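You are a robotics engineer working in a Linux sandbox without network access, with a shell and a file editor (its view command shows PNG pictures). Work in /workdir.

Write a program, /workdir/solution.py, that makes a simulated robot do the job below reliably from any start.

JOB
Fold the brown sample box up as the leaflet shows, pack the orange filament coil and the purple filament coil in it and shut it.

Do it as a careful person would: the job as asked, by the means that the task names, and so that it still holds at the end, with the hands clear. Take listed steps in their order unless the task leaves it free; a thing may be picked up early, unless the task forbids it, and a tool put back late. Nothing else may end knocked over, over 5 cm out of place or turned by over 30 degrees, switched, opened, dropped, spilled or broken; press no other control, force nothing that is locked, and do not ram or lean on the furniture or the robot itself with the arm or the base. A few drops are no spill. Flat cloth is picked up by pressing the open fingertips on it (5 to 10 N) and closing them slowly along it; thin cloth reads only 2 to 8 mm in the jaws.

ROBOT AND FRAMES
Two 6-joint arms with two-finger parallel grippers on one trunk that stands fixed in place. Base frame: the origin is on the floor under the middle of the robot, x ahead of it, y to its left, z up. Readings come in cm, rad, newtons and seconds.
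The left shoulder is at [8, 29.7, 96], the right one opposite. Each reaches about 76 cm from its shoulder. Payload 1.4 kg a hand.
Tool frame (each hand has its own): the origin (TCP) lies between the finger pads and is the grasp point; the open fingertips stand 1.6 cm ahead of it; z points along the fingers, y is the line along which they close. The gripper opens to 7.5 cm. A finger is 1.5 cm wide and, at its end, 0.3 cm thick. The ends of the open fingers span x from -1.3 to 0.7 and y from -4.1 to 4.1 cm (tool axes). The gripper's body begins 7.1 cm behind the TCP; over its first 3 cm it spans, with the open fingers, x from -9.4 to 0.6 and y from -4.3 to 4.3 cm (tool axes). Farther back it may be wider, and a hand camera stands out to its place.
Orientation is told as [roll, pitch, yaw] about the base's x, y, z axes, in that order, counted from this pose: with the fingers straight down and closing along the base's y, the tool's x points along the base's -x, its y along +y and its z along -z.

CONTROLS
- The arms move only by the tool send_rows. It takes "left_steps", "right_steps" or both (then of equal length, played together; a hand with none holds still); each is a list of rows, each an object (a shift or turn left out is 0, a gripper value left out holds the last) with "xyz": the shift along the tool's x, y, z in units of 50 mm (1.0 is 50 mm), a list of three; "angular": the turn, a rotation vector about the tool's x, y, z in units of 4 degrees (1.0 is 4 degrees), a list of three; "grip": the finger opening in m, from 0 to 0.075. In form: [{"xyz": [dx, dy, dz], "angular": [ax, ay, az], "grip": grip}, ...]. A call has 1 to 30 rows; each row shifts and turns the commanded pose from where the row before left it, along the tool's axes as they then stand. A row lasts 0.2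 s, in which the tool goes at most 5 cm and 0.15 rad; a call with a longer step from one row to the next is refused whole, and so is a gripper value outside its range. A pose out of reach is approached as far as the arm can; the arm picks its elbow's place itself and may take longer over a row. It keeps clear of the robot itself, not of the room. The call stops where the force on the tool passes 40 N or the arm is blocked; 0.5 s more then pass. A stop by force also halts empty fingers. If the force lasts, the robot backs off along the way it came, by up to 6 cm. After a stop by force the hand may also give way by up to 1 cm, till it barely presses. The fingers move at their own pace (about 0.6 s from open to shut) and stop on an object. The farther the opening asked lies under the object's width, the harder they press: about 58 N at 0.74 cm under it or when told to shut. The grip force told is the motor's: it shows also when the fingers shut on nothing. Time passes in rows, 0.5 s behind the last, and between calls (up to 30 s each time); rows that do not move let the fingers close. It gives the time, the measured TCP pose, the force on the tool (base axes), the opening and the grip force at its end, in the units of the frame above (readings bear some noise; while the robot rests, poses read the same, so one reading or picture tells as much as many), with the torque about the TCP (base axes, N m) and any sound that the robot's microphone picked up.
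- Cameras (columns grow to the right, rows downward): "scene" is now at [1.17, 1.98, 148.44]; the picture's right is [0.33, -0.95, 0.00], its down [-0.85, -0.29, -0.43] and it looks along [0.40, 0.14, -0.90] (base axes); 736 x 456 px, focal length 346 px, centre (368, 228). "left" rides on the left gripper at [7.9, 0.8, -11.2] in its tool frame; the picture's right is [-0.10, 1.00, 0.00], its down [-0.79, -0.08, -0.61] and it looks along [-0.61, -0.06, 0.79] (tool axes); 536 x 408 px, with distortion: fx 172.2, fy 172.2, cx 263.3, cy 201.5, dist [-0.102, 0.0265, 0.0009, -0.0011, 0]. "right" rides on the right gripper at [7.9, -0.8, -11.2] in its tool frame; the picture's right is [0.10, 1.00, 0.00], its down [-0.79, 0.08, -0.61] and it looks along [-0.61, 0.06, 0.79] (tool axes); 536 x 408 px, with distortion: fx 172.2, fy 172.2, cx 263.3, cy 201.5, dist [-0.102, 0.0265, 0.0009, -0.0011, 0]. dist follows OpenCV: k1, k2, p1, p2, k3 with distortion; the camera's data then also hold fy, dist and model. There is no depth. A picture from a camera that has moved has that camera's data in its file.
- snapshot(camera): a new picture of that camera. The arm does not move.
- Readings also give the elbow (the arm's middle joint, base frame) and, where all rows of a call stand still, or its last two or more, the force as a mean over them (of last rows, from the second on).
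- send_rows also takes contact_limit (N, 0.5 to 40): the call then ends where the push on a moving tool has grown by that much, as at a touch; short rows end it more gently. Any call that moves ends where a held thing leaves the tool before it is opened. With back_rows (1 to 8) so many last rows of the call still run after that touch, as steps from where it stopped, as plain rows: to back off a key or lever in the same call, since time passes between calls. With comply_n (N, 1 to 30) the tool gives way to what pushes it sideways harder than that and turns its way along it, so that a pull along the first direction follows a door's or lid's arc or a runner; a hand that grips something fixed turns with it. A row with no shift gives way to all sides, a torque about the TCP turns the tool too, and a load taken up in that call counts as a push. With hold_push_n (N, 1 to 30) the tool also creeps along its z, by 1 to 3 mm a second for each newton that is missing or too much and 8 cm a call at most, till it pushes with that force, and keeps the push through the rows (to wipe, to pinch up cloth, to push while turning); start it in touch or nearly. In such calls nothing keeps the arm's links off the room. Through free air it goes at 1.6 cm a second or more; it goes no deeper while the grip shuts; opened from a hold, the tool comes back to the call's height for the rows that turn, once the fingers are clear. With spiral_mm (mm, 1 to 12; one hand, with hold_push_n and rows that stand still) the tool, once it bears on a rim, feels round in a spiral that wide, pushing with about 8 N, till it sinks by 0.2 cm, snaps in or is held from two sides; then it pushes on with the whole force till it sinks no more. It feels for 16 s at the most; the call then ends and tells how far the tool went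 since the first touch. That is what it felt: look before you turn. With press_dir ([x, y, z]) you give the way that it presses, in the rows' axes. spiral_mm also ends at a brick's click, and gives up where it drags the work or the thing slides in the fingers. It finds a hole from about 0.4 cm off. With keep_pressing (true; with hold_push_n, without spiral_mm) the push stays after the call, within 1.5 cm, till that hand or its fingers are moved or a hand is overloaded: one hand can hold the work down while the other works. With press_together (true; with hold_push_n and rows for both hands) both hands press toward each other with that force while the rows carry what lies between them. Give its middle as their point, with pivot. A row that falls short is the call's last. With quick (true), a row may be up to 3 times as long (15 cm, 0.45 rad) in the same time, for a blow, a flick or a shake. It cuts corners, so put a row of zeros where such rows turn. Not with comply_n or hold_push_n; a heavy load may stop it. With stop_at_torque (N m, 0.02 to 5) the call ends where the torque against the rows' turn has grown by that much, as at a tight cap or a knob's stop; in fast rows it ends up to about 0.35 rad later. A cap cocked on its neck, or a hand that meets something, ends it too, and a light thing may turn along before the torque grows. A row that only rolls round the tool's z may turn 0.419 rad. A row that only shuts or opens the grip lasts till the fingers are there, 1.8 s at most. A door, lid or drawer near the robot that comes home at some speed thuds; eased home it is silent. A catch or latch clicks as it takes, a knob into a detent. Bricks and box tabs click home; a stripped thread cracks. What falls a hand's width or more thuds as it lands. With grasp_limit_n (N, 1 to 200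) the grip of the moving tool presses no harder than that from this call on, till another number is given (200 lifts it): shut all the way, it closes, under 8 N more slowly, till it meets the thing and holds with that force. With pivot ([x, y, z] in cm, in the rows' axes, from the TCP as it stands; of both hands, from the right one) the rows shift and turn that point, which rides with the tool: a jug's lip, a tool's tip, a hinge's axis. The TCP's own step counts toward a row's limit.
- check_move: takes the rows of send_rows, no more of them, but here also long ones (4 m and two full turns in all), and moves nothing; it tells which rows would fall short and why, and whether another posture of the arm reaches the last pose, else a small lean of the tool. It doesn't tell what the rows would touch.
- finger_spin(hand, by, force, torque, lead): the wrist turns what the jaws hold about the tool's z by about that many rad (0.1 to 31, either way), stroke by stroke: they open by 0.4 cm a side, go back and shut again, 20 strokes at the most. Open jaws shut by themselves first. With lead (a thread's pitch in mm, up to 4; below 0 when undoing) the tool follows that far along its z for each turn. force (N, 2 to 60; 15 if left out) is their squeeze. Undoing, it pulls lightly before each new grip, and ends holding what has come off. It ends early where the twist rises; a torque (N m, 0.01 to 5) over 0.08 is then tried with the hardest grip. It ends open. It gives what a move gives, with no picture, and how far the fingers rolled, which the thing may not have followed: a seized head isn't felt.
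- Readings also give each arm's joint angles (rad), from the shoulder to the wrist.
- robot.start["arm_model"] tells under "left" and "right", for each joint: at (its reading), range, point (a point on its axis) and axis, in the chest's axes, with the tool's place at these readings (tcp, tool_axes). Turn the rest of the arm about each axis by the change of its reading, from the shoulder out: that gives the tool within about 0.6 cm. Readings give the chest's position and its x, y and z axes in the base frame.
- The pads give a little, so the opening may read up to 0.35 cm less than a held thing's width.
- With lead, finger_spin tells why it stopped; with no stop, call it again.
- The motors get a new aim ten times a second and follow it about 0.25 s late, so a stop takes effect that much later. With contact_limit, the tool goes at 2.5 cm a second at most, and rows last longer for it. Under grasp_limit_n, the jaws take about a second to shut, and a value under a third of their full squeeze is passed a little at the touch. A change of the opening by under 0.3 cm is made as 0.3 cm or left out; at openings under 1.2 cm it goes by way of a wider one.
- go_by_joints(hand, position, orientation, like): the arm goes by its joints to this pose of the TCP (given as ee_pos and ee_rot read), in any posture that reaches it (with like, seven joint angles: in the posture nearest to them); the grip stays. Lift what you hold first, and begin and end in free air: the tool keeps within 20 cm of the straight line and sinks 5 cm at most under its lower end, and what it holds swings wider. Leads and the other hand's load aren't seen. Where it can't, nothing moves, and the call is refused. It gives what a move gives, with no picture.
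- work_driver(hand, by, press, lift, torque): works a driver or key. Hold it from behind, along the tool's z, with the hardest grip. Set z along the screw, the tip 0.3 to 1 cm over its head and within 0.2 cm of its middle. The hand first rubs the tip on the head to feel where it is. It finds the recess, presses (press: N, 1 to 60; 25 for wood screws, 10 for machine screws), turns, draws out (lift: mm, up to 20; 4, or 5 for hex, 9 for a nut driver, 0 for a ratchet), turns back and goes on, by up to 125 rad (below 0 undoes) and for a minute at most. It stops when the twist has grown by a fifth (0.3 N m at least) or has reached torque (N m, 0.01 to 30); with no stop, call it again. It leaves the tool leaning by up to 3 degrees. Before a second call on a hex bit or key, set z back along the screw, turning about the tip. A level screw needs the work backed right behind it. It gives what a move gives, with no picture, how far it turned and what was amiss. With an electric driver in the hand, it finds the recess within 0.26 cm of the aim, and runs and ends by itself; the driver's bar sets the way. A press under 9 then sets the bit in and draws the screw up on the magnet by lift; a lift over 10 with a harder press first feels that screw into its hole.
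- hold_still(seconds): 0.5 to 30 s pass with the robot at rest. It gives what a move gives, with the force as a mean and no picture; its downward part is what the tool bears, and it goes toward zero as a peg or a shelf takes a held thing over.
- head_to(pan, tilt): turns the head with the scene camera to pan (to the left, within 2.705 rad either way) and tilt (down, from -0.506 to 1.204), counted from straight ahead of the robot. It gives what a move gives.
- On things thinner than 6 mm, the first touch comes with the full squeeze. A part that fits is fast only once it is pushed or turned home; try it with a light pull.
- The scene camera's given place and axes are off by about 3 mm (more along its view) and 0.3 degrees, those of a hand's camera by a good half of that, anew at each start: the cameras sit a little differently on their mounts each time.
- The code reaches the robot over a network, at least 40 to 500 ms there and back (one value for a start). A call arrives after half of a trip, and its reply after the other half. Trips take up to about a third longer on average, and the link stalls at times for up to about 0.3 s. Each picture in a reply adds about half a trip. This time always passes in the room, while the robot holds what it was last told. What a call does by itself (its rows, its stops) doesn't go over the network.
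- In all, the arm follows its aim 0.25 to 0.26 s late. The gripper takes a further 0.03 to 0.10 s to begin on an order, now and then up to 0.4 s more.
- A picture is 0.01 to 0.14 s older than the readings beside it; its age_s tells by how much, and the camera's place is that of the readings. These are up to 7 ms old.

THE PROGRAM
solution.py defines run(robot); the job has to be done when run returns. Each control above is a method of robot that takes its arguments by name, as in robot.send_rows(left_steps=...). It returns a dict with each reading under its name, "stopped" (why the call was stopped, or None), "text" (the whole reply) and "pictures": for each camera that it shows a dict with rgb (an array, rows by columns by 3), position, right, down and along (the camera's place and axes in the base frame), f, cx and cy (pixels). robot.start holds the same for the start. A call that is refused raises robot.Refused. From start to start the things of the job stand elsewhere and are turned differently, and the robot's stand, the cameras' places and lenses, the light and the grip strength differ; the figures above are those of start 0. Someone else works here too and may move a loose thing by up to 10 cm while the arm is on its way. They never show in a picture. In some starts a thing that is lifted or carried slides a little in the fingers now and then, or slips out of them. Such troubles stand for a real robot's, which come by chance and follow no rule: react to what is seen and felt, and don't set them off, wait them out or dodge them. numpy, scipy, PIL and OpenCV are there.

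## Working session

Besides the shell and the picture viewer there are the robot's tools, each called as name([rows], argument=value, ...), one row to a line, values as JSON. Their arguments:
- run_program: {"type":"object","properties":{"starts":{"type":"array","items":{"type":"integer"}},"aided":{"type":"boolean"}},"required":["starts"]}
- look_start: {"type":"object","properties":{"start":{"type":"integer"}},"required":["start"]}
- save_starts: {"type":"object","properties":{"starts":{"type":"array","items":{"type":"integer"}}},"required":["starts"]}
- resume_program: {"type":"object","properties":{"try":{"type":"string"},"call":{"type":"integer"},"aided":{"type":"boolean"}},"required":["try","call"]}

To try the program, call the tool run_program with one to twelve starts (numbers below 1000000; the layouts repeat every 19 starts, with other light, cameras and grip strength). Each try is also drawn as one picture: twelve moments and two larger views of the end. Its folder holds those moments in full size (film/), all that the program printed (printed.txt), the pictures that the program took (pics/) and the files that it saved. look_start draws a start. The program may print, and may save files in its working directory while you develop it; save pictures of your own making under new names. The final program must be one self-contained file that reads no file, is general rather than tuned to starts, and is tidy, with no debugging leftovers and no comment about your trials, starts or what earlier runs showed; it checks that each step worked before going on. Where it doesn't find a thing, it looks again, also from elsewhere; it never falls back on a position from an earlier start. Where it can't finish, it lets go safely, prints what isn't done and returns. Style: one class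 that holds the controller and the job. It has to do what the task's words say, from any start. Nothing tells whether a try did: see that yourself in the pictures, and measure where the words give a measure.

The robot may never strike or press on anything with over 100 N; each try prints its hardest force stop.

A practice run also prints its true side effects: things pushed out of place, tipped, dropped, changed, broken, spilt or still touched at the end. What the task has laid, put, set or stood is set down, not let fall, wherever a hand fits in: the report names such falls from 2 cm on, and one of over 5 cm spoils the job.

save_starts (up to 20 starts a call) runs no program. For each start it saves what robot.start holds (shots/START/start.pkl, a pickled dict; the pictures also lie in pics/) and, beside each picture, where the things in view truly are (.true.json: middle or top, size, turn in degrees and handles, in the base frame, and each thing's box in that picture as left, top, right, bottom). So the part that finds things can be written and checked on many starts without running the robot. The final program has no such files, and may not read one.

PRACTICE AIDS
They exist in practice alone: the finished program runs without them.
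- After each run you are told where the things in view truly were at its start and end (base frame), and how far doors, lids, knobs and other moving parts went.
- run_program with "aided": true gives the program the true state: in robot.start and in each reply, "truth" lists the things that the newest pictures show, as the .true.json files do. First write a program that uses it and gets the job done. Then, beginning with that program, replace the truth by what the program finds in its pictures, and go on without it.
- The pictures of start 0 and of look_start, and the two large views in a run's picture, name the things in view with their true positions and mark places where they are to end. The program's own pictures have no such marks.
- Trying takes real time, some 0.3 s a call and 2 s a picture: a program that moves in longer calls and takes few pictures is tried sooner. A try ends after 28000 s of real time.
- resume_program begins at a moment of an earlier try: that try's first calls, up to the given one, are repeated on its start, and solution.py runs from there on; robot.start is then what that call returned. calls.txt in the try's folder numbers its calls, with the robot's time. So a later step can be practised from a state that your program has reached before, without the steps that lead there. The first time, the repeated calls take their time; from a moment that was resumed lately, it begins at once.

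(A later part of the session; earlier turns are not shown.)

run_program(starts=[1050,1053,1064,1065,1067,1068,1071,1073,1075,1076,1077,1082], aided=true)

```text
start 1050: the program ran to its end; ended at 842 s after 386 calls; force stops 0; side effects: none; picture: runs/078_start1050/film.png
truly, at the start (base frame, cm): brown sample box middle [43.0, 7.9, 74.1], turned -25.0 degrees; orange filament coil middle [40.3, -22.4, 74.8], turned 124.0 degrees; brown sample box inside top [43.1, 8.0, 74.3], turned -25.0 degrees; purple filament coil middle [61.5, -19.5, 74.8], turned -11.0 degrees; brown sample box left front ear middle [28.9, 2.7, 74.1], turned to -0.0 degrees (shut 90.0, open 0.0); brown sample box inner wall middle [35.5, -7.9, 74.1], turned to -0.0 degrees (shut 90.0, open 0.0); brown sample box left side middle [33.5, 12.4, 74.1], turned to -0.0 degrees (shut 90.0, open 0.0); brown sample box wall top middle [36.9, -5.1, 74.1], turned to -0.0 degrees (shut 90.0, open 0.0); brown sample box front wall middle [38.2, -2.1, 74.1], turned to -0.0 degrees (shut 90.0, open 0.0); brown sample box left back ear middle [38.1, 22.1, 74.1], turned to 0.0 degrees (shut 90.0, open 0.0); brown sample box right front ear middle [47.9, -6.4, 74.1], turned to -0.0 degrees (shut 90.0, open 0.0); brown sample box back wall middle [47.8, 17.9, 74.1], turned to -0.0 degrees (shut 90.0, open 0.0); brown sample box right side middle [52.5, 3.3, 74.1], turned to -0.0 degrees (shut 90.0, open 0.0); brown sample box left lid wing middle [43.9, 31.8, 74.1], turned to 0.0 degrees (shut 90.0, open 0.0); brown sample box right back ear middle [57.2, 13.1, 74.1], turned to 0.0 degrees (shut 90.0, open 0.0); brown sample box lid middle [52.3, 27.4, 74.1], turned to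 0.0 degrees (shut 90.0, open 0.0)
truly, at the end (base frame, cm): brown sample box middle [38.0, 5.8, 74.1], turned 2.0 degrees; orange filament coil middle [37.7, 5.8, 75.1], turned 107.0 degrees; brown sample box inside top [38.0, 6.0, 74.3], turned 2.0 degrees; purple filament coil middle [37.6, 6.3, 76.8], turned -20.0 degrees; third computer middle [26.5, 76.0, 82.6], turned 150.0 degrees; brown sample box left back ear middle [33.0, 13.0, 77.1], turned to 99.3 degrees (shut 90.0, open 0.0); brown sample box back wall middle [37.8, 14.0, 77.1], turned to 88.9 degrees (shut 90.0, open 0.0); brown sample box right back ear middle [42.5, 13.3, 77.1], turned to 99.3 degrees (shut 90.0, open 0.0); brown sample box wall top middle [38.2, -2.0, 80.0], turned to 88.3 degrees (shut 90.0, open 0.0); brown sample box front wall middle [38.3, -2.4, 77.1], turned to 89.5 degrees (shut 90.0, open 0.0); brown sample box lid middle [38.0, 6.4, 79.7], turned to 93.1 degrees (shut 90.0, open 0.0); brown sample box left lid wing middle [31.2, 6.0, 77.5], turned to 100.1 degrees (shut 90.0, open 0.0); brown sample box inner wall middle [38.2, -1.6, 77.1], turned to 91.0 degrees (shut 90.0, open 0.0); brown sample box left side middle [30.4, 5.6, 77.1], turned to 89.9 degrees (shut 90.0, open 0.0); brown sample box lid flap middle [38.2, -1.2, 77.0], turned to 86.9 degrees (shut 90.0, open 0.0)
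truly, parts that move: brown sample box left front ear turns from 90 (shut) to 0 (open) degrees: -0 at the start, -13.8 to 150.7 on the way, 89.6 at the end; brown sample box inner wall turns from 90 (shut) to 0 (open) degrees: -0 at the start, -0 to 129.6 on the way, 91 at the end; brown sample box left side turns from 90 (shut) to 0 (open) degrees: -0 at the start, -0 to 141.5 on the way, 89.9 at the end; brown sample box wall top turns from 90 (shut) to 0 (open) degrees: -0 at the start, -0.6 to 91.7 on the way, 88.3 at the end; brown sample box front wall turns from 90 (shut) to 0 (open) degrees: -0 at the start, -3.7 to 90.5 on the way, 89.5 at the end; brown sample box left back ear turns from 90 (shut) to 0 (open) degrees: 0 at the start, -13.8 to 172 on the way, 99.3 at the end; brown sample box right front ear turns from 90 (shut) to 0 (open) degrees: -0 at the start, -6.8 to 147.3 on the way, 89.6 at the end; brown sample box back wall turns from 90 (shut) to 0 (open) degrees: -0 at the start, -1.5 to 90.8 on the way, 88.9 at the end

start 1053: the program ran to its end; ended at 945 s after 408 calls; force stops 4, the hardest at 42 N; side effects: none; picture: runs/078_start1053/film.png
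truly, at the start (base frame, cm): brown sample box middle [47.2, 20.3, 74.2], turned -7.0 degrees; orange filament coil middle [40.7, -16.0, 74.8], turned -113.0 degrees; brown sample box inside top [47.3, 20.5, 74.3], turned -7.0 degrees; purple filament coil middle [64.6, -21.6, 74.8], turned 150.0 degrees; third computer middle [26.5, 76.0, 82.6], turned 150.0 degrees; brown sample box left lid wing middle [40.7, 43.3, 74.2], turned to -0.0 degrees (shut 90.0, open 0.0); brown sample box lid flap middle [51.3, 51.8, 74.1], turned to -0.0 degrees (shut 90.0, open 0.0); brown sample box lid middle [50.0, 41.8, 74.2], turned to 0.0 degrees (shut 90.0, open 0.0); brown sample box left back ear middle [38.2, 32.4, 74.2], turned to -0.0 degrees (shut 90.0, open 0.0); brown sample box back wall middle [48.7, 31.3, 74.2], turned to -0.1 degrees (shut 90.0, open 0.0); brown sample box right lid wing middle [59.4, 40.9, 74.2], turned to -0.0 degrees (shut 90.0, open 0.0); brown sample box left side middle [36.8, 21.7, 74.2], turned to -0.0 degrees (shut 90.0, open 0.0); brown sample box right back ear middle [59.1, 29.7, 74.2], turned to -0.0 degrees (shut 90.0, open 0.0)
truly, at the end (base frame, cm): brown sample box middle [39.1, 5.7, 74.1], turned 0.0 degrees; orange filament coil middle [39.1, 6.0, 75.1], turned -138.0 degrees; brown sample box inside top [39.1, 5.9, 74.3], turned 0.0 degrees; purple filament coil middle [39.1, 6.0, 76.8], turned 144.0 degrees; third computer middle [26.5, 76.0, 82.6], turned 150.0 degrees; brown sample box left back ear middle [34.3, 13.2, 77.0], turned to 96.5 degrees (shut 90.0, open 0.0); brown sample box back wall middle [39.1, 13.9, 77.1], turned to 88.8 degrees (shut 90.0, open 0.0); brown sample box right back ear middle [43.8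, 13.1, 77.0], turned to 98.4 degrees (shut 90.0, open 0.0); brown sample box wall top middle [39.0, -2.2, 80.0], turned to 88.9 degrees (shut 90.0, open 0.0); brown sample box front wall middle [39.0, -2.5, 77.1], turned to 89.5 degrees (shut 90.0, open 0.0); brown sample box left lid wing middle [32.2, 6.1, 77.4], turned to 98.2 degrees (shut 90.0, open 0.0); brown sample box inner wall middle [39.0, -1.8, 77.1], turned to 90.4 degrees (shut 90.0, open 0.0); brown sample box lid middle [39.1, 6.3, 79.7], turned to 93.3 degrees (shut 90.0, open 0.0); brown sample box left side middle [31.4, 5.7, 77.1], turned to 90.1 degrees (shut 90.0, open 0.0); brown sample box lid flap middle [39.0, -1.4, 77.0], turned to 86.7 degrees (shut 90.0, open 0.0)
truly, parts that move: brown sample box left lid wing turns from 90 (shut) to 0 (open) degrees: -0 at the start, -0 to 170.8 on the way, 98.2 at the end; brown sample box lid flap turns from 90 (shut) to 0 (open) degrees: -0 at the start, -0 to 127.3 on the way, 86.7 at the end; brown sample box lid turns from 90 (shut) to 0 (open) degrees: 0 at the start, -1 to 93.3 on the way, 93.3 at the end; brown sample box left back ear turns from 90 (shut) to 0 (open) degrees: -0 at the start, -14 to 172 on the way, 96.5 at the end; brown sample box back wall turns from 90 (shut) to 0 (open) degrees: -0.1 at the start, -1.2 to 90.8 on the way, 88.8 at the end; brown sample box right lid wing turns from 90 (shut) to 0 (open) degrees: -0 at the start, -0 to 171 on the way, 97.7 at the end; brown sample box left side turns from 90 (shut) to 0 (open) degrees: -0 at the start, -0 to 141.6 on the way, 90.1 at the end; brown sample box right back ear turns from 90 (shut) to 0 (open) degrees: -0 at the start, -11.2 to 172 on the way, 98.4 at the end

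start 1064: the program ran to its end; ended at 866 s after 432 calls; force stops 1, the hardest at 40 N; side effects: none; picture: runs/078_start1064/film.png
truly, at the start (base frame, cm): brown sample box middle [36.8, 16.1, 74.1], turned -25.0 degrees; orange filament coil middle [33.5, -9.5, 75.0], turned 175.0 degrees; brown sample box inside top [36.8, 16.3, 74.3], turned -25.0 degrees; purple filament coil middle [61.1, -3.7, 74.8], turned 91.0 degrees; brown sample box left side middle [27.2, 20.5, 74.2], turned to -0.0 degrees (shut 90.0, open 0.0); brown sample box inner wall middle [29.5, 0.2, 74.1], turned to -0.0 degrees (shut 90.0, open 0.0); brown sample box back wall middle [41.4, 26.2, 74.1], turned to 0.0 degrees (shut 90.0, open 0.0); brown sample box left back ear middle [31.7, 30.3, 74.2], turned to 0.0 degrees (shut 90.0, open 0.0); brown sample box wall top middle [30.8, 3.1, 74.2], turned to -0.0 degrees (shut 90.0, open 0.0); brown sample box front wall middle [32.1, 6.0, 74.2], turned to -0.0 degrees (shut 90.0, open 0.0); brown sample box right front ear middle [41.9, 1.9, 74.1], turned to -0.0 degrees (shut 90.0, open 0.0); brown sample box right side middle [46.4, 11.7, 74.1], turned to 0.0 degrees (shut 90.0, open 0.0); brown sample box left front ear middle [22.7, 10.7, 74.2], turned to 0.0 degrees (shut 90.0, open 0.0); brown sample box right back ear middle [50.8, 21.5, 74.2], turned to 0.0 degrees (shut 90.0, open 0.0); brown sample box lid middle [45.8, 35.8, 74.1], turned to 0.0 degrees (shut 90.0, open 0.0); brown sample box left lid wing middle [37.3, 40.0, 74.1], turned to 0.0 degrees (shut 90.0, open 0.0)
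truly, at the end (base frame, cm): brown sample box middle [37.9, 5.6, 74.1], turned -1.0 degrees; orange filament coil middle [38.2, 5.8, 75.1], turned 133.0 degrees; brown sample box inside top [37.9, 5.8, 74.3], turned -1.0 degrees; purple filament coil middle [37.4, 6.2, 76.8], turned 64.0 degrees; brown sample box left back ear middle [33.3, 13.2, 77.0], turned to 95.7 degrees (shut 90.0, open 0.0); brown sample box back wall middle [38.1, 13.8, 77.1], turned to 88.7 degrees (shut 90.0, open 0.0); brown sample box right back ear middle [42.8, 13.0, 77.0], turned to 97.6 degrees (shut 90.0, open 0.0); brown sample box wall top middle [37.8, -2.2, 80.0], turned to 86.6 degrees (shut 90.0, open 0.0); brown sample box front wall middle [37.8, -2.6, 77.1], turned to 89.5 degrees (shut 90.0, open 0.0); brown sample box inner wall middle [37.8, -1.8, 77.1], turned to 92.7 degrees (shut 90.0, open 0.0); brown sample box left lid wing middle [30.7, 6.1, 77.4], turned to 89.6 degrees (shut 90.0, open 0.0); brown sample box lid flap middle [37.8, -1.4, 76.9], turned to 86.3 degrees (shut 90.0, open 0.0); brown sample box lid middle [37.9, 6.3, 79.6], turned to 93.7 degrees (shut 90.0, open 0.0); brown sample box left side middle [30.3, 5.8, 77.1], turned to 90.4 degrees (shut 90.0, open 0.0)
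truly, parts that move: brown sample box left side turns from 90 (shut) to 0 (open) degrees: -0 at the start, -0 to 144.7 on the way, 90.4 at the end; brown sample box inner wall turns from 90 (shut) to 0 (open) degrees: -0 at the start, -0 to 127.2 on the way, 92.7 at the end; brown sample box back wall turns from 90 (shut) to 0 (open) degrees: 0 at the start, -1.2 to 90.7 on the way, 88.7 at the end; brown sample box left back ear turns from 90 (shut) to 0 (open) degrees: 0 at the start, -22.3 to 172 on the way, 95.7 at the end; brown sample box wall top turns from 90 (shut) to 0 (open) degrees: -0 at the start, -0.7 to 90 on the way, 86.6 at the end; brown sample box front wall turns from 90 (shut) to 0 (open) degrees: -0 at the start, -3.9 to 90.7 on the way, 89.5 at the end; brown sample box right front ear turns from 90 (shut) to 0 (open) degrees: -0 at the start, -12.5 to 145 on the way, 89.6 at the end; brown sample box right side turns from 90 (shut) to 0 (open) degrees: 0 at the start, 0 to 140.9 on the way, 90.5 at the end

start 1065: the program ran to its end; ended at 853 s after 385 calls; force stops 3, the hardest at 40 N; side effects: none; picture: runs/078_start1065/film.png
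truly, at the start (base frame, cm): brown sample box middle [35.8, 12.9, 74.1], turned 29.0 degrees; orange filament coil middle [28.7, -25.7, 74.8], turned 85.0 degrees; brown sample box inside top [35.7, 13.0, 74.3], turned 29.0 degrees; purple filament coil middle [45.7, -22.1, 74.8], turned 159.0 degrees; brown sample box left side middle [26.6, 7.7, 74.1], turned to -0.0 degrees (shut 90.0, open 0.0); brown sample box left front ear middle [31.9, -1.7, 74.1], turned to -0.0 degrees (shut 90.0, open 0.0); brown sample box left back ear middle [21.3, 17.1, 74.1], turned to 0.0 degrees (shut 90.0, open 0.0); brown sample box front wall middle [41.2, 3.2, 74.1], turned to -0.0 degrees (shut 90.0, open 0.0); brown sample box wall top middle [42.8, 0.4, 74.1], turned to -0.0 degrees (shut 90.0, open 0.0); brown sample box inner wall middle [44.4, -2.4, 74.1], turned to -0.0 degrees (shut 90.0, open 0.0); brown sample box back wall middle [30.4, 22.5, 74.1], turned to -0.0 degrees (shut 90.0, open 0.0); brown sample box right side middle [45.0, 18.0, 74.1], turned to -0.0 degrees (shut 90.0, open 0.0); brown sample box right front ear middle [50.3, 8.6, 74.1], turned to -0.0 degrees (shut 90.0, open 0.0); brown sample box left lid wing middle [16.8, 27.4, 74.1], turned to 0.0 degrees (shut 90.0, open 0.0); brown sample box right back ear middle [39.7, 27.4, 74.1], turned to 0.0 degrees (shut 90.0, open 0.0); brown sample box lid middle [25.2, 31.7, 74.1], turned to -0.0 degrees (shut 90.0, open 0.0)
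truly, at the end (base frame, cm): brown sample box middle [38.1, 5.7, 74.1], turned -1.0 degrees; orange filament coil middle [38.3, 5.7, 75.1], turned 67.0 degrees; brown sample box inside top [38.1, 5.8, 74.3], turned -1.0 degrees; purple filament coil middle [37.9, 5.9, 76.8], turned 143.0 degrees; third computer middle [16.5, 76.0, 82.6], turned 150.0 degrees; brown sample box left back ear middle [33.5, 13.2, 77.1], turned to 97.8 degrees (shut 90.0, open 0.0); brown sample box back wall middle [38.3, 13.9, 77.1], turned to 88.8 degrees (shut 90.0, open 0.0); brown sample box right back ear middle [43.0, 13.0, 77.1], turned to 97.9 degrees (shut 90.0, open 0.0); brown sample box wall top middle [37.9, -2.2, 80.0], turned to 88.1 degrees (shut 90.0, open 0.0); brown sample box front wall middle [37.9, -2.5, 77.1], turned to 89.5 degrees (shut 90.0, open 0.0); brown sample box inner wall middle [37.9, -1.8, 77.1], turned to 91.2 degrees (shut 90.0, open 0.0); brown sample box left lid wing middle [31.1, 6.2, 77.4], turned to 95.2 degrees (shut 90.0, open 0.0); brown sample box lid flap middle [37.9, -1.4, 76.9], turned to 86.6 degrees (shut 90.0, open 0.0); brown sample box left side middle [30.5, 5.9, 77.1], turned to 89.9 degrees (shut 90.0, open 0.0); brown sample box lid middle [38.1, 6.3, 79.6], turned to 93.4 degrees (shut 90.0, open 0.0)
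truly, parts that move: brown sample box left side turns from 90 (shut) to 0 (open) degrees: -0 at the start, -0 to 143.2 on the way, 89.9 at the end; brown sample box left front ear turns from 90 (shut) to 0 (open) degrees: -0 at the start, -18.5 to 150.9 on the way, 89.6 at the end; brown sample box left back ear turns from 90 (shut) to 0 (open) degrees: 0 at the start, -18.5 to 172 on the way, 97.8 at the end; brown sample box front wall turns from 90 (shut) to 0 (open) degrees: -0 at the start, -1.9 to 91.4 on the way, 89.5 at the end; brown sample box wall top turns from 90 (shut) to 0 (open) degrees: -0 at the start, -0.5 to 91.6 on the way, 88.1 at the end; brown sample box inner wall turns from 90 (shut) to 0 (open) degrees: -0 at the start, -0 to 127.4 on the way, 91.2 at the end; brown sample box back wall turns from 90 (shut) to 0 (open) degrees: -0 at the start, -1.1 to 90.7 on the way, 88.8 at the end; brown sample box right side turns from 90 (shut) to 0 (open) degrees: -0 at the start, -0 to 140.4 on the way, 89.9 at the end

start 1067: the program ran to its end; ended at 951 s after 404 calls; force stops 2, the hardest at 40 N; side effects: none; picture: runs/078_start1067/film.png
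truly, at the start (base frame, cm): brown sample box middle [31.2, 1.0, 74.1], turned 3.0 degrees; orange filament coil middle [29.8, -21.8, 75.0], turned -67.0 degrees; brown sample box inside top [31.2, 1.2, 74.3], turned 3.0 degrees; purple filament coil middle [60.8, -15.3, 74.8], turned 58.0 degrees; brown sample box back wall middle [30.5, 12.1, 74.1], turned to 0.0 degrees (shut 90.0, open 0.0); brown sample box right back ear middle [41.1, 12.4, 74.1], turned to 0.0 degrees (shut 90.0, open 0.0); brown sample box right side middle [41.7, 1.7, 74.1], turned to -0.0 degrees (shut 90.0, open 0.0); brown sample box left back ear middle [20.0, 11.1, 74.1], turned to 0.0 degrees (shut 90.0, open 0.0); brown sample box lid middle [29.9, 22.6, 74.1], turned to 0.0 degrees (shut 90.0, open 0.0); brown sample box left side middle [20.6, 0.4, 74.1], turned to -0.0 degrees (shut 90.0, open 0.0); brown sample box inner wall middle [32.2, -16.5, 74.1], turned to 0.0 degrees (shut 90.0, open 0.0); brown sample box wall top middle [32.0, -13.3, 74.1], turned to -0.0 degrees (shut 90.0, open 0.0); brown sample box right lid wing middle [39.3, 23.5, 74.1], turned to 0.0 degrees (shut 90.0, open 0.0); brown sample box front wall middle [31.8, -10.0, 74.1], turned to -0.0 degrees (shut 90.0, open 0.0); brown sample box left lid wing middle [20.4, 22.4, 74.1], turned to 0.0 degrees (shut 90.0, open 0.0); brown sample box left front ear middle [21.3, -10.3, 74.1], turned to -0.0 degrees (shut 90.0, open 0.0)
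truly, at the end (base frame, cm): brown sample box middle [38.1, 6.1, 74.1], turned 1.0 degrees; orange filament coil middle [38.3, 6.3, 75.1], turned -92.0 degrees; brown sample box inside top [38.1, 6.2, 74.3], turned 1.0 degrees; purple filament coil middle [38.0, 6.4, 76.8], turned 44.0 degrees; third computer middle [16.5, 76.0, 82.6], turned 150.0 degrees; brown sample box left back ear middle [33.3, 13.4, 77.0], turned to 96.5 degrees (shut 90.0, open 0.0); brown sample box back wall middle [38.0, 14.3, 77.1], turned to 88.6 degrees (shut 90.0, open 0.0); brown sample box right back ear middle [42.7, 13.7, 77.1], turned to 94.6 degrees (shut 90.0, open 0.0); brown sample box wall top middle [38.3, -1.8, 80.0], turned to 86.7 degrees (shut 90.0, open 0.0); brown sample box front wall middle [38.3, -2.1, 77.1], turned to 89.5 degrees (shut 90.0, open 0.0); brown sample box left lid wing middle [31.3, 6.3, 77.4], turned to 100.6 degrees (shut 90.0, open 0.0); brown sample box lid middle [38.1, 6.7, 79.7], turned to 93.6 degrees (shut 90.0, open 0.0); brown sample box inner wall middle [38.3, -1.4, 77.1], turned to 92.5 degrees (shut 90.0, open 0.0); brown sample box left side middle [30.5, 5.9, 77.1], turned to 90.3 degrees (shut 90.0, open 0.0); brown sample box lid flap middle [38.3, -1.0, 76.9], turned to 86.4 degrees (shut 90.0, open 0.0); leaflet middle [65.8, 27.7, 87.3], turned -79.0 degrees
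truly, parts that move: brown sample box back wall turns from 90 (shut) to 0 (open) degrees: 0 at the start, -1.3 to 90.7 on the way, 88.6 at the end; brown sample box right back ear turns from 90 (shut) to 0 (open) degrees: 0 at the start, -12.4 to 172 on the way, 94.6 at the end; brown sample box right side turns from 90 (shut) to 0 (open) degrees: -0 at the start, -0 to 140.8 on the way, 89.8 at the end; brown sample box left back ear turns from 90 (shut) to 0 (open) degrees: 0 at the start, -26.3 to 172 on the way, 96.5 at the end; brown sample box lid turns from 90 (shut) to 0 (open) degrees: 0 at the start, -9.8 to 93.6 on the way, 93.6 at the end; brown sample box left side turns from 90 (shut) to 0 (open) degrees: -0 at the start, -0 to 146.1 on the way, 90.3 at the end; brown sample box inner wall turns from 90 (shut) to 0 (open) degrees: 0 at the start, 0 to 130.8 on the way, 92.5 at the end; brown sample box wall top turns from 90 (shut) to 0 (open) degrees: -0 at the start, -0.9 to 90.6 on the way, 86.7 at the end

start 1068: the program ran to its end; ended at 828 s after 401 calls; force stops 1, the hardest at 40 N; side effects: none; picture: runs/078_start1068/film.png
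truly, at the start (base frame, cm): brown sample box middle [32.1, 28.1, 74.2], turned 2.0 degrees; orange filament coil middle [31.8, 0.7, 74.8], turned -17.0 degrees; brown sample box inside top [32.1, 28.3, 74.3], turned 2.0 degrees; purple filament coil middle [57.7, 0.9, 74.8], turned 177.0 degrees; brown sample box left side middle [21.5, 27.7, 74.2], turned to -0.0 degrees (shut 90.0, open 0.0); brown sample box front wall middle [32.5, 17.1, 74.2], turned to 0.0 degrees (shut 90.0, open 0.0); brown sample box back wall middle [31.6, 39.2, 74.2], turned to -0.1 degrees (shut 90.0, open 0.0); brown sample box left front ear middle [22.0, 16.9, 74.2], turned to 0.0 degrees (shut 90.0, open 0.0); brown sample box left back ear middle [21.1, 38.4, 74.2], turned to -0.0 degrees (shut 90.0, open 0.0); brown sample box right side middle [42.6, 28.6, 74.2], turned to -0.0 degrees (shut 90.0, open 0.0); brown sample box wall top middle [32.7, 13.8, 74.2], turned to -0.0 degrees (shut 90.0, open 0.0); brown sample box inner wall middle [32.8, 10.7, 74.2], turned to -0.0 degrees (shut 90.0, open 0.0); brown sample box right front ear middle [43.1, 17.9, 74.2], turned to 0.0 degrees (shut 90.0, open 0.0); brown sample box right back ear middle [42.1, 39.4, 74.2], turned to -0.0 degrees (shut 90.0, open 0.0); brown sample box lid middle [31.1, 49.8, 74.2], turned to 0.0 degrees (shut 90.0, open 0.0); brown sample box left lid wing middle [21.7, 49.7, 74.2], turned to -0.0 degrees (shut 90.0, open 0.0)
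truly, at the end (base frame, cm): brown sample box middle [37.9, 6.3, 74.1], turned 0.0 degrees; orange filament coil middle [38.1, 6.3, 75.1], turned -74.0 degrees; brown sample box inside top [37.9, 6.5, 74.3], turned 0.0 degrees; purple filament coil middle [37.6, 6.8, 76.8], turned 149.0 degrees; leaflet middle [61.6, 41.8, 87.3], turned -84.0 degrees; brown sample box left back ear middle [33.2, 13.9, 77.0], turned to 94.3 degrees (shut 90.0, open 0.0); brown sample box back wall middle [37.9, 14.5, 77.1], turned to 88.4 degrees (shut 90.0, open 0.0); brown sample box right back ear middle [42.6, 13.9, 77.0], turned to 94.4 degrees (shut 90.0, open 0.0); brown sample box wall top middle [37.9, -1.5, 80.0], turned to 87.1 degrees (shut 90.0, open 0.0); brown sample box left lid wing middle [30.8, 6.7, 77.4], turned to 93.3 degrees (shut 90.0, open 0.0); brown sample box lid middle [37.9, 7.0, 79.7], turned to 93.8 degrees (shut 90.0, open 0.0); brown sample box left side middle [30.2, 6.3, 77.1], turned to 90.3 degrees (shut 90.0, open 0.0); brown sample box front wall middle [37.9, -1.9, 77.1], turned to 89.5 degrees (shut 90.0, open 0.0); brown sample box inner wall middle [37.9, -1.2, 77.1], turned to 92.2 degrees (shut 90.0, open 0.0); brown sample box lid flap middle [37.9, -0.7, 76.9], turned to 86.1 degrees (shut 90.0, open 0.0)
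truly, parts that move: brown sample box left side turns from 90 (shut) to 0 (open) degrees: -0 at the start, -0 to 143.3 on the way, 90.3 at the end; brown sample box front wall turns from 90 (shut) to 0 (open) degrees: 0 at the start, -2.7 to 91 on the way, 89.5 at the end; brown sample box back wall turns from 90 (shut) to 0 (open) degrees: -0.1 at the start, -1.1 to 90.6 on the way, 88.4 at the end; brown sample box left front ear turns from 90 (shut) to 0 (open) degrees: 0 at the start, -18.6 to 150.2 on the way, 89.6 at the end; brown sample box left back ear turns from 90 (shut) to 0 (open) degrees: -0 at the start, -18.6 to 172 on the way, 94.3 at the end; brown sample box right side turns from 90 (shut) to 0 (open) degrees: -0 at the start, -0 to 141.2 on the way, 90.5 at the end; brown sample box wall top turns from 90 (shut) to 0 (open) degrees: -0 at the start, -0.9 to 91.1 on the way, 87.1 at the end; brown sample box inner wall turns from 90 (shut) to 0 (open) degrees: -0 at the start, -0 to 125.1 on the way, 92.2 at the end

start 1071: the program ran to its end; ended at 805 s after 391 calls; force stops 0; side effects: none; picture: runs/078_start1071/film.png
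truly, at the start (base frame, cm): brown sample box middle [38.2, 7.5, 74.1], turned 36.0 degrees; orange filament coil middle [26.4, -18.3, 74.8], turned 144.0 degrees; brown sample box inside top [38.1, 7.6, 74.3], turned 36.0 degrees; purple filament coil middle [54.0, -19.8, 74.8], turned 66.0 degrees; brown sample box left front ear middle [36.0, -7.4, 74.1], turned to -0.0 degrees (shut 90.0, open 0.0); brown sample box inner wall middle [48.5, -6.7, 74.1], turned to -0.0 degrees (shut 90.0, open 0.0); brown sample box wall top middle [46.6, -4.1, 74.1], turned to -0.0 degrees (shut 90.0, open 0.0); brown sample box right lid wing middle [33.0, 30.8, 74.1], turned to 0.0 degrees (shut 90.0, open 0.0); brown sample box front wall middle [44.7, -1.5, 74.1], turned to -0.0 degrees (shut 90.0, open 0.0); brown sample box left side middle [29.6, 1.3, 74.1], turned to -0.0 degrees (shut 90.0, open 0.0); brown sample box lid flap middle [19.6, 33.2, 74.1], turned to 0.0 degrees (shut 90.0, open 0.0); brown sample box lid middle [25.5, 25.0, 74.1], turned to -0.0 degrees (shut 90.0, open 0.0); brown sample box right back ear middle [40.4, 22.4, 74.1], turned to 0.0 degrees (shut 90.0, open 0.0); brown sample box right front ear middle [53.1, 5.0, 74.1], turned to -0.0 degrees (shut 90.0, open 0.0); third computer middle [16.5, 76.0, 82.6], turned 150.0 degrees; brown sample box left back ear middle [23.3, 10.0, 74.1], turned to 0.0 degrees (shut 90.0, open 0.0)
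truly, at the end (base frame, cm): brown sample box middle [38.1, 6.2, 74.1], turned -1.0 degrees; orange filament coil middle [38.4, 6.3, 75.1], turned 104.0 degrees; brown sample box inside top [38.1, 6.4, 74.3], turned -1.0 degrees; purple filament coil middle [38.2, 6.7, 76.8], turned 45.0 degrees; brown sample box left back ear middle [33.6, 13.9, 77.1], turned to 94.2 degrees (shut 90.0, open 0.0); brown sample box back wall middle [38.3, 14.4, 77.1], turned to 88.4 degrees (shut 90.0, open 0.0); brown sample box right back ear middle [43.0, 13.7, 77.1], turned to 94.2 degrees (shut 90.0, open 0.0); brown sample box wall top middle [38.0, -1.6, 80.0], turned to 87.9 degrees (shut 90.0, open 0.0); brown sample box left lid wing middle [31.1, 6.7, 77.4], turned to 95.0 degrees (shut 90.0, open 0.0); brown sample box front wall middle [38.0, -2.0, 77.1], turned to 89.5 degrees (shut 90.0, open 0.0); leaflet middle [64.8, 28.8, 87.3], turned -88.0 degrees; brown sample box lid middle [38.1, 6.9, 79.7], turned to 93.8 degrees (shut 90.0, open 0.0); brown sample box left side middle [30.5, 6.4, 77.1], turned to 89.8 degrees (shut 90.0, open 0.0); brown sample box inner wall middle [38.0, -1.3, 77.1], turned to 91.4 degrees (shut 90.0, open 0.0); brown sample box lid flap middle [38.0, -0.8, 76.9], turned to 86.2 degrees (shut 90.0, open 0.0)
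truly, parts that move: brown sample box left front ear turns from 90 (shut) to 0 (open) degrees: -0 at the start, -20.5 to 150.5 on the way, 89.6 at the end; brown sample box inner wall turns from 90 (shut) to 0 (open) degrees: -0 at the start, -0 to 126.3 on the way, 91.4 at the end; brown sample box wall top turns from 90 (shut) to 0 (open) degrees: -0 at the start, -0.5 to 92.2 on the way, 87.9 at the end; brown sample box right lid wing turns from 90 (shut) to 0 (open) degrees: 0 at the start, 0 to 171.1 on the way, 96.7 at the end; brown sample box front wall turns from 90 (shut) to 0 (open) degrees: -0 at the start, -0.5 to 90.8 on the way, 89.5 at the end; brown sample box left side turns from 90 (shut) to 0 (open) degrees: -0 at the start, -0 to 144 on the way, 89.8 at the end; brown sample box lid flap turns from 90 (shut) to 0 (open) degrees: 0 at the start, 0 to 126.9 on the way, 86.2 at the end; brown sample box lid turns from 90 (shut) to 0 (open) degrees: -0 at the start, -12 to 93.8 on the way, 93.8 at the end

start 1073: the program ran to its end; ended at 512 s after 244 calls; force stops 0; side effects: none; picture: runs/078_start1073/film.png
truly, at the start (base frame, cm): brown sample box middle [40.8, 36.9, 74.2], turned 37.0 degrees; orange filament coil middle [41.7, -9.3, 74.8], turned 141.0 degrees; brown sample box inside top [40.7, 37.0, 74.3], turned 37.0 degrees; purple filament coil middle [61.4, -6.6, 74.8], turned 174.0 degrees; brown sample box left side middle [32.4, 30.5, 74.2], turned to -0.0 degrees (shut 90.0, open 0.0); brown sample box left back ear middle [25.9, 39.1, 74.2], turned to -0.0 degrees (shut 90.0, open 0.0); brown sample box back wall middle [34.1, 45.7, 74.2], turned to -0.1 degrees (shut 90.0, open 0.0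); brown sample box left front ear middle [38.9, 22.0, 74.2], turned to 0.0 degrees (shut 90.0, open 0.0); brown sample box front wall middle [47.5, 28.1, 74.2], turned to 0.0 degrees (shut 90.0, open 0.0); brown sample box right side middle [49.3, 43.3, 74.2], turned to -0.0 degrees (shut 90.0, open 0.0); brown sample box wall top middle [49.5, 25.5, 74.2], turned to -0.0 degrees (shut 90.0, open 0.0); brown sample box right back ear middle [42.7, 51.9, 74.2], turned to -0.0 degrees (shut 90.0, open 0.0); brown sample box left lid wing middle [20.0, 48.7, 74.2], turned to -0.0 degrees (shut 90.0, open 0.0); brown sample box lid middle [27.8, 54.1, 74.2], turned to 0.0 degrees (shut 90.0, open 0.0); brown sample box inner wall middle [51.4, 23.0, 74.2], turned to -0.0 degrees (shut 90.0, open 0.0); brown sample box right front ear middle [55.7, 34.7, 74.2], turned to 0.0 degrees (shut 90.0, open 0.0)
truly, at the end (base frame, cm): brown sample box middle [38.3, 17.1, 74.1], turned -2.0 degrees; orange filament coil middle [41.7, -9.3, 74.8], turned 141.0 degrees; brown sample box inside top [38.3, 17.2, 74.3], turned -2.0 degrees; purple filament coil middle [61.4, -6.6, 74.8], turned 174.0 degrees; brown sample box left lid wing middle [29.7, 39.4, 74.2], turned to 0.2 degrees (shut 90.0, open 0.0); brown sample box lid flap middle [39.5, 48.7, 74.2], turned to 0.0 degrees (shut 90.0, open 0.0); brown sample box lid middle [39.1, 38.7, 74.1], turned to -0.0 degrees (shut 90.0, open 0.0); brown sample box left back ear middle [30.6, 28.1, 77.0], turned to -0.9 degrees (shut 90.0, open 0.0); brown sample box back wall middle [38.7, 28.1, 74.1], turned to -0.0 degrees (shut 90.0, open 0.0); brown sample box right lid wing middle [48.6, 38.6, 74.2], turned to 0.6 degrees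 (shut 90.0, open 0.0); brown sample box right back ear middle [47.1, 27.5, 77.0], turned to -1.1 degrees (shut 90.0, open 0.0); brown sample box left side middle [30.2, 17.4, 77.0], turned to 80.9 degrees (shut 90.0, open 0.0); brown sample box right side middle [46.6, 16.7, 77.0], turned to 76.2 degrees (shut 90.0, open 0.0); brown sample box left front ear middle [29.7, 6.6, 77.0], turned to -1.0 degrees (shut 90.0, open 0.0)
truly, parts that move: brown sample box left side turns from 90 (shut) to 0 (open) degrees: -0 at the start, -0 to 142 on the way, 80.9 at the end; brown sample box left back ear turns from 90 (shut) to 0 (open) degrees: -0 at the start, -14.9 to 0.6 on the way, -0.9 at the end; brown sample box back wall turns from 90 (shut) to 0 (open) degrees: -0.1 at the start, -0.2 to 0.2 on the way, -0 at the end; brown sample box left front ear turns from 90 (shut) to 0 (open) degrees: 0 at the start, -14.9 to 0.4 on the way, -1 at the end; brown sample box front wall turns from 90 (shut) to 0 (open) degrees: 0 at the start, -0.2 to 0.8 on the way, 0 at the end; brown sample box right side turns from 90 (shut) to 0 (open) degrees: -0 at the start, -0 to 136.1 on the way, 76.2 at the end; brown sample box wall top turns from 90 (shut) to 0 (open) degrees: -0 at the start, -0.4 to 8.6 on the way, 0.1 at the end; brown sample box right back ear turns from 90 (shut) to 0 (open) degrees: -0 at the start, -3.1 to 0.4 on the way, -1.1 at the end
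Not done: folding the box, packing the coils, shutting the box (the ears do not stay in).

start 1075: the program ran to its end; ended at 834 s after 383 calls; force stops 0; side effects: none; picture: runs/078_start1075/film.png
truly, at the start (base frame, cm): brown sample box middle [38.1, 7.4, 74.1], turned 23.0 degrees; orange filament coil middle [26.9, -19.3, 74.8], turned 63.0 degrees; brown sample box inside top [38.0, 7.5, 74.3], turned 23.0 degrees; purple filament coil middle [54.0, -21.3, 74.8], turned -39.0 degrees; brown sample box left back ear middle [24.2, 13.2, 74.1], turned to 0.0 degrees (shut 90.0, open 0.0); brown sample box left side middle [28.4, 3.3, 74.1], turned to -0.0 degrees (shut 90.0, open 0.0); brown sample box back wall middle [33.8, 17.6, 74.1], turned to -0.0 degrees (shut 90.0, open 0.0); brown sample box left lid wing middle [20.9, 24.0, 74.1], turned to 0.0 degrees (shut 90.0, open 0.0); brown sample box left front ear middle [32.5, -6.6, 74.1], turned to -0.0 degrees (shut 90.0, open 0.0); brown sample box lid middle [29.8, 27.3, 74.1], turned to 0.0 degrees (shut 90.0, open 0.0); brown sample box front wall middle [42.4, -2.8, 74.1], turned to -0.0 degrees (shut 90.0, open 0.0); brown sample box right back ear middle [43.7, 21.4, 74.1], turned to 0.0 degrees (shut 90.0, open 0.0); brown sample box right side middle [47.9, 11.5, 74.1], turned to -0.0 degrees (shut 90.0, open 0.0); brown sample box wall top middle [43.6, -5.8, 74.1], turned to -0.0 degrees (shut 90.0, open 0.0); brown sample box inner wall middle [44.8, -8.8, 74.1], turned to -0.0 degrees (shut 90.0, open 0.0); brown sample box right lid wing middle [38.4, 31.3, 74.1], turned to 0.0 degrees (shut 90.0, open 0.0)
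truly, at the end (base frame, cm): brown sample box middle [37.8, 6.1, 74.1], turned -1.0 degrees; orange filament coil middle [38.0, 6.1, 75.1], turned 29.0 degrees; brown sample box inside top [37.8, 6.3, 74.3], turned -1.0 degrees; purple filament coil middle [37.2, 6.7, 76.8], turned -50.0 degrees; third computer middle [16.5, 76.0, 82.6], turned 150.0 degrees; brown sample box left back ear middle [33.2, 13.7, 77.1], turned to 97.1 degrees (shut 90.0, open 0.0); brown sample box back wall middle [38.0, 14.3, 77.1], turned to 88.9 degrees (shut 90.0, open 0.0); brown sample box right back ear middle [42.7, 13.4, 77.0], turned to 98.7 degrees (shut 90.0, open 0.0); brown sample box wall top middle [37.6, -1.7, 80.0], turned to 87.2 degrees (shut 90.0, open 0.0); brown sample box front wall middle [37.6, -2.1, 77.1], turned to 89.5 degrees (shut 90.0, open 0.0); brown sample box left lid wing middle [30.7, 6.6, 77.4], turned to 94.2 degrees (shut 90.0, open 0.0); brown sample box lid middle [37.8, 6.7, 79.6], turned to 93.4 degrees (shut 90.0, open 0.0); brown sample box left side middle [30.1, 6.3, 77.1], turned to 89.9 degrees (shut 90.0, open 0.0); brown sample box inner wall middle [37.6, -1.4, 77.1], turned to 92.1 degrees (shut 90.0, open 0.0); brown sample box lid flap middle [37.6, -1.0, 76.9], turned to 86.6 degrees (shut 90.0, open 0.0)
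truly, parts that move: brown sample box left back ear turns from 90 (shut) to 0 (open) degrees: 0 at the start, -23.3 to 172.1 on the way, 97.1 at the end; brown sample box left side turns from 90 (shut) to 0 (open) degrees: -0 at the start, -0 to 145 on the way, 89.9 at the end; brown sample box back wall turns from 90 (shut) to 0 (open) degrees: -0 at the start, -1.3 to 90.7 on the way, 88.9 at the end; brown sample box left lid wing turns from 90 (shut) to 0 (open) degrees: 0 at the start, 0 to 166.7 on the way, 94.2 at the end; brown sample box left front ear turns from 90 (shut) to 0 (open) degrees: -0 at the start, -23.3 to 150.2 on the way, 89.6 at the end; brown sample box lid turns from 90 (shut) to 0 (open) degrees: 0 at the start, -1.2 to 93.4 on the way, 93.4 at the end; brown sample box front wall turns from 90 (shut) to 0 (open) degrees: -0 at the start, -3.8 to 91.1 on the way, 89.5 at the end; brown sample box right back ear turns from 90 (shut) to 0 (open) degrees: 0 at the start, -12.8 to 172 on the way, 98.7 at the end

start 1076: the program ran to its end; ended at 815 s after 397 calls; force stops 4, the hardest at 40 N; side effects: none; picture: runs/078_start1076/film.png
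truly, at the start (base frame, cm): brown sample box middle [36.4, 14.1, 74.2], turned -5.0 degrees; orange filament coil middle [32.3, -21.4, 74.8], turned 78.0 degrees; brown sample box inside top [36.4, 14.3, 74.3], turned -5.0 degrees; purple filament coil middle [61.8, -16.3, 74.8], turned -154.0 degrees; brown sample box front wall middle [35.5, 3.1, 74.2], turned to 0.0 degrees (shut 90.0, open 0.0); brown sample box left side middle [25.9, 15.0, 74.2], turned to -0.0 degrees (shut 90.0, open 0.0); brown sample box left front ear middle [25.0, 4.3, 74.2], turned to 0.0 degrees (shut 90.0, open 0.0); brown sample box wall top middle [35.2, -0.1, 74.2], turned to -0.0 degrees (shut 90.0, open 0.0); brown sample box inner wall middle [35.0, -3.3, 74.2], turned to -0.0 degrees (shut 90.0, open 0.0); brown sample box right side middle [46.9, 13.3, 74.2], turned to -0.0 degrees (shut 90.0, open 0.0); brown sample box right front ear middle [46.0, 2.5, 74.2], turned to 0.0 degrees (shut 90.0, open 0.0); brown sample box back wall middle [37.3, 25.2, 74.2], turned to -0.1 degrees (shut 90.0, open 0.0); brown sample box left back ear middle [26.8, 25.7, 74.2], turned to -0.0 degrees (shut 90.0, open 0.0); brown sample box right back ear middle [47.8, 24.0, 74.2], turned to -0.0 degrees (shut 90.0, open 0.0); brown sample box lid middle [38.2, 35.7, 74.2], turned to 0.0 degrees (shut 90.0, open 0.0); brown sample box left lid wing middle [28.8, 36.8, 74.2], turned to -0.0 degrees (shut 90.0, open 0.0)
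truly, at the end (base frame, cm): brown sample box middle [37.7, 6.8, 74.1], turned 2.0 degrees; orange filament coil middle [37.9, 7.1, 75.1], turned 58.0 degrees; brown sample box inside top [37.7, 7.0, 74.3], turned 2.0 degrees; purple filament coil middle [37.2, 7.2, 76.8], turned -168.0 degrees; brown sample box left back ear middle [32.8, 14.5, 77.1], turned to 90.0 degrees (shut 90.0, open 0.0); brown sample box back wall middle [37.5, 15.0, 77.1], turned to 88.0 degrees (shut 90.0, open 0.0); third computer middle [16.5, 81.0, 82.6], turned 150.0 degrees; brown sample box right back ear middle [42.2, 14.7, 77.1], turned to 89.8 degrees (shut 90.0, open 0.0); brown sample box wall top middle [37.9, -1.1, 80.0], turned to 87.2 degrees (shut 90.0, open 0.0); brown sample box left lid wing middle [30.6, 7.0, 77.4], turned to 93.0 degrees (shut 90.0, open 0.0); brown sample box front wall middle [37.9, -1.4, 77.1], turned to 89.5 degrees (shut 90.0, open 0.0); brown sample box lid middle [37.7, 7.5, 79.7], turned to 94.2 degrees (shut 90.0, open 0.0); brown sample box left side middle [30.0, 6.6, 77.1], turned to 89.7 degrees (shut 90.0, open 0.0); brown sample box inner wall middle [37.9, -0.7, 77.1], turned to 92.1 degrees (shut 90.0, open 0.0); brown sample box lid flap middle [37.9, -0.2, 76.9], turned to 85.7 degrees (shut 90.0, open 0.0)
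truly, parts that move: brown sample box front wall turns from 90 (shut) to 0 (open) degrees: 0 at the start, -1.4 to 92 on the way, 89.5 at the end; brown sample box left side turns from 90 (shut) to 0 (open) degrees: -0 at the start, -0 to 143 on the way, 89.7 at the end; brown sample box left front ear turns from 90 (shut) to 0 (open) degrees: 0 at the start, -17.8 to 150.6 on the way, 89.6 at the end; brown sample box wall top turns from 90 (shut) to 0 (open) degrees: -0 at the start, -0.4 to 91.1 on the way, 87.2 at the end; brown sample box inner wall turns from 90 (shut) to 0 (open) degrees: -0 at the start, -0 to 125.9 on the way, 92.1 at the end; brown sample box right side turns from 90 (shut) to 0 (open) degrees: -0 at the start, -0 to 140.8 on the way, 89.7 at the end; brown sample box right front ear turns from 90 (shut) to 0 (open) degrees: 0 at the start, -12.4 to 150.5 on the way, 89.6 at the end; brown sample box back wall turns from 90 (shut) to 0 (open) degrees: -0.1 at the start, -1.1 to 90.6 on the way, 88 at the end

start 1077: the program ran to its end; ended at 909 s after 439 calls; force stops 1, the hardest at 40 N; side effects: none; picture: runs/078_start1077/film.png
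truly, at the start (base frame, cm): brown sample box middle [51.3, 15.1, 74.1], turned 33.0 degrees; orange filament coil middle [48.6, -16.8, 74.8], turned -157.0 degrees; brown sample box inside top [51.2, 15.3, 74.3], turned 33.0 degrees; purple filament coil middle [65.6, -14.6, 74.8], turned -63.0 degrees; brown sample box left back ear middle [36.6, 18.4, 74.1], turned to 0.0 degrees (shut 90.0, open 0.0); brown sample box left lid wing middle [31.5, 28.4, 74.1], turned to 0.0 degrees (shut 90.0, open 0.0); brown sample box left side middle [42.4, 9.4, 74.1], turned to -0.0 degrees (shut 90.0, open 0.0); brown sample box back wall middle [45.3, 24.4, 74.1], turned to -0.0 degrees (shut 90.0, open 0.0); brown sample box lid middle [39.6, 33.3, 74.1], turned to -0.0 degrees (shut 90.0, open 0.0); brown sample box left front ear middle [48.3, 0.4, 74.1], turned to -0.0 degrees (shut 90.0, open 0.0); brown sample box lid flap middle [34.1, 41.7, 74.1], turned to 0.0 degrees (shut 90.0, open 0.0); brown sample box right back ear middle [54.3, 29.9, 74.1], turned to 0.0 degrees (shut 90.0, open 0.0); brown sample box right lid wing middle [47.3, 38.7, 74.1], turned to 0.0 degrees (shut 90.0, open 0.0); brown sample box front wall middle [57.3, 5.8, 74.1], turned to -0.0 degrees (shut 90.0, open 0.0); brown sample box right side middle [60.2, 20.9, 74.1], turned to -0.0 degrees (shut 90.0, open 0.0); brown sample box wall top middle [59.1, 3.1, 74.1], turned to -0.0 degrees (shut 90.0, open 0.0)
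truly, at the end (base frame, cm): brown sample box middle [42.5, 5.4, 74.1], turned 1.0 degrees; orange filament coil middle [42.1, 5.8, 75.1], turned 177.0 degrees; brown sample box inside top [42.5, 5.6, 74.3], turned 1.0 degrees; purple filament coil middle [42.3, 5.9, 76.8], turned -75.0 degrees; third computer middle [31.5, 81.0, 82.6], turned 150.0 degrees; brown sample box left back ear middle [37.6, 12.7, 77.1], turned to 98.9 degrees (shut 90.0, open 0.0); brown sample box back wall middle [42.3, 13.6, 77.1], turned to 88.9 degrees (shut 90.0, open 0.0); brown sample box right back ear middle [47.1, 12.9, 77.0], turned to 99.2 degrees (shut 90.0, open 0.0); brown sample box wall top middle [42.6, -2.4, 80.0], turned to 87.2 degrees (shut 90.0, open 0.0); brown sample box front wall middle [42.6, -2.8, 77.1], turned to 89.5 degrees (shut 90.0, open 0.0); brown sample box inner wall middle [42.6, -2.0, 77.1], turned to 92.0 degrees (shut 90.0, open 0.0); brown sample box left lid wing middle [35.7, 5.6, 77.4], turned to 99.6 degrees (shut 90.0, open 0.0)
truly, parts that move: brown sample box left back ear turns from 90 (shut) to 0 (open) degrees: 0 at the start, -12.6 to 172 on the way, 98.9 at the end; brown sample box left lid wing turns from 90 (shut) to 0 (open) degrees: 0 at the start, 0 to 172 on the way, 99.6 at the end; brown sample box left side turns from 90 (shut) to 0 (open) degrees: -0 at the start, -0 to 140.9 on the way, 90 at the end; brown sample box back wall turns from 90 (shut) to 0 (open) degrees: -0 at the start, -1.4 to 90.8 on the way, 88.9 at the end; brown sample box lid turns from 90 (shut) to 0 (open) degrees: -0 at the start, -1.3 to 93.3 on the way, 93.3 at the end; brown sample box left front ear turns from 90 (shut) to 0 (open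) degrees: -0 at the start, -12.7 to 150.9 on the way, 89.6 at the end; brown sample box lid flap turns from 90 (shut) to 0 (open) degrees: 0 at the start, 0 to 126.8 on the way, 86.7 at the end; brown sample box right back ear turns from 90 (shut) to 0 (open) degrees: 0 at the start, -9.3 to 172 on the way, 99.2 at the end

start 1082: the program ran to its end; ended at 1021 s after 457 calls; force stops 4, the hardest at 40 N; side effects: none; picture: runs/078_start1082/film.png
truly, at the start (base frame, cm): brown sample box middle [40.6, 9.7, 74.1], turned 4.0 degrees; orange filament coil middle [24.6, -18.2, 74.8], turned -127.0 degrees; brown sample box inside top [40.6, 9.9, 74.3], turned 4.0 degrees; purple filament coil middle [56.6, -15.0, 74.8], turned 155.0 degrees; brown sample box left side middle [30.1, 8.9, 74.1], turned to -0.0 degrees (shut 90.0, open 0.0); brown sample box left back ear middle [29.3, 19.6, 74.1], turned to 0.0 degrees (shut 90.0, open 0.0); brown sample box back wall middle [39.8, 20.8, 74.1], turned to -0.0 degrees (shut 90.0, open 0.0); brown sample box left front ear middle [31.0, -1.8, 74.1], turned to -0.0 degrees (shut 90.0, open 0.0); brown sample box left lid wing middle [29.5, 30.9, 74.1], turned to 0.0 degrees (shut 90.0, open 0.0); brown sample box front wall middle [41.5, -1.3, 74.1], turned to -0.0 degrees (shut 90.0, open 0.0); brown sample box lid middle [38.9, 31.3, 74.1], turned to 0.0 degrees (shut 90.0, open 0.0); brown sample box right side middle [51.2, 10.5, 74.1], turned to -0.0 degrees (shut 90.0, open 0.0); brown sample box wall top middle [41.7, -4.5, 74.1], turned to -0.0 degrees (shut 90.0, open 0.0); brown sample box right back ear middle [50.3, 21.3, 74.1], turned to 0.0 degrees (shut 90.0,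 open 0.0); brown sample box inner wall middle [42.0, -7.7, 74.1], turned to -0.0 degrees (shut 90.0, open 0.0); brown sample box right front ear middle [52.0, -0.2, 74.1], turned to -0.0 degrees (shut 90.0, open 0.0)
truly, at the end (base frame, cm): brown sample box middle [38.3, 5.7, 74.1], turned -1.0 degrees; orange filament coil middle [39.2, 5.9, 75.1], turned -168.0 degrees; brown sample box inside top [38.3, 5.9, 74.3], turned -1.0 degrees; purple filament coil middle [38.1, 6.4, 76.8], turned 136.0 degrees; brown sample box left back ear middle [33.8, 13.4, 77.1], turned to 95.0 degrees (shut 90.0, open 0.0); brown sample box back wall middle [38.5, 13.9, 77.1], turned to 88.5 degrees (shut 90.0, open 0.0); leaflet middle [61.8, 34.1, 87.3], turned -86.0 degrees; brown sample box right back ear middle [43.2, 13.1, 77.0], turned to 95.4 degrees (shut 90.0, open 0.0); brown sample box wall top middle [38.2, -2.1, 80.0], turned to 86.1 degrees (shut 90.0, open 0.0); brown sample box front wall middle [38.2, -2.5, 77.1], turned to 89.5 degrees (shut 90.0, open 0.0); brown sample box left lid wing middle [31.4, 6.3, 77.4], turned to 96.8 degrees (shut 90.0, open 0.0); brown sample box inner wall middle [38.2, -1.8, 77.1], turned to 93.2 degrees (shut 90.0, open 0.0); brown sample box lid middle [38.3, 6.4, 79.6], turned to 93.8 degrees (shut 90.0, open 0.0); brown sample box left side middle [30.7, 5.9, 77.1], turned to 89.9 degrees (shut 90.0, open 0.0); brown sample box lid flap middle [38.2, -1.3, 76.9], turned to 86.1 degrees (shut 90.0, open 0.0)
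truly, parts that move: brown sample box left side turns from 90 (shut) to 0 (open) degrees: -0 at the start, -0 to 143.4 on the way, 89.9 at the end; brown sample box left back ear turns from 90 (shut) to 0 (open) degrees: 0 at the start, -19 to 172 on the way, 95 at the end; brown sample box back wall turns from 90 (shut) to 0 (open) degrees: -0 at the start, -1.4 to 90.7 on the way, 88.5 at the end; brown sample box left front ear turns from 90 (shut) to 0 (open) degrees: -0 at the start, -19 to 150.3 on the way, 89.6 at the end; brown sample box left lid wing turns from 90 (shut) to 0 (open) degrees: 0 at the start, 0 to 170.4 on the way, 96.8 at the end; brown sample box front wall turns from 90 (shut) to 0 (open) degrees: -0 at the start, -2.7 to 90.6 on the way, 89.5 at the end; brown sample box lid turns from 90 (shut) to 0 (open) degrees: 0 at the start, -10.2 to 93.8 on the way, 93.8 at the end; brown sample box right side turns from 90 (shut) to 0 (open) degrees: -0 at the start, -0 to 141 on the way, 91 at the end
```

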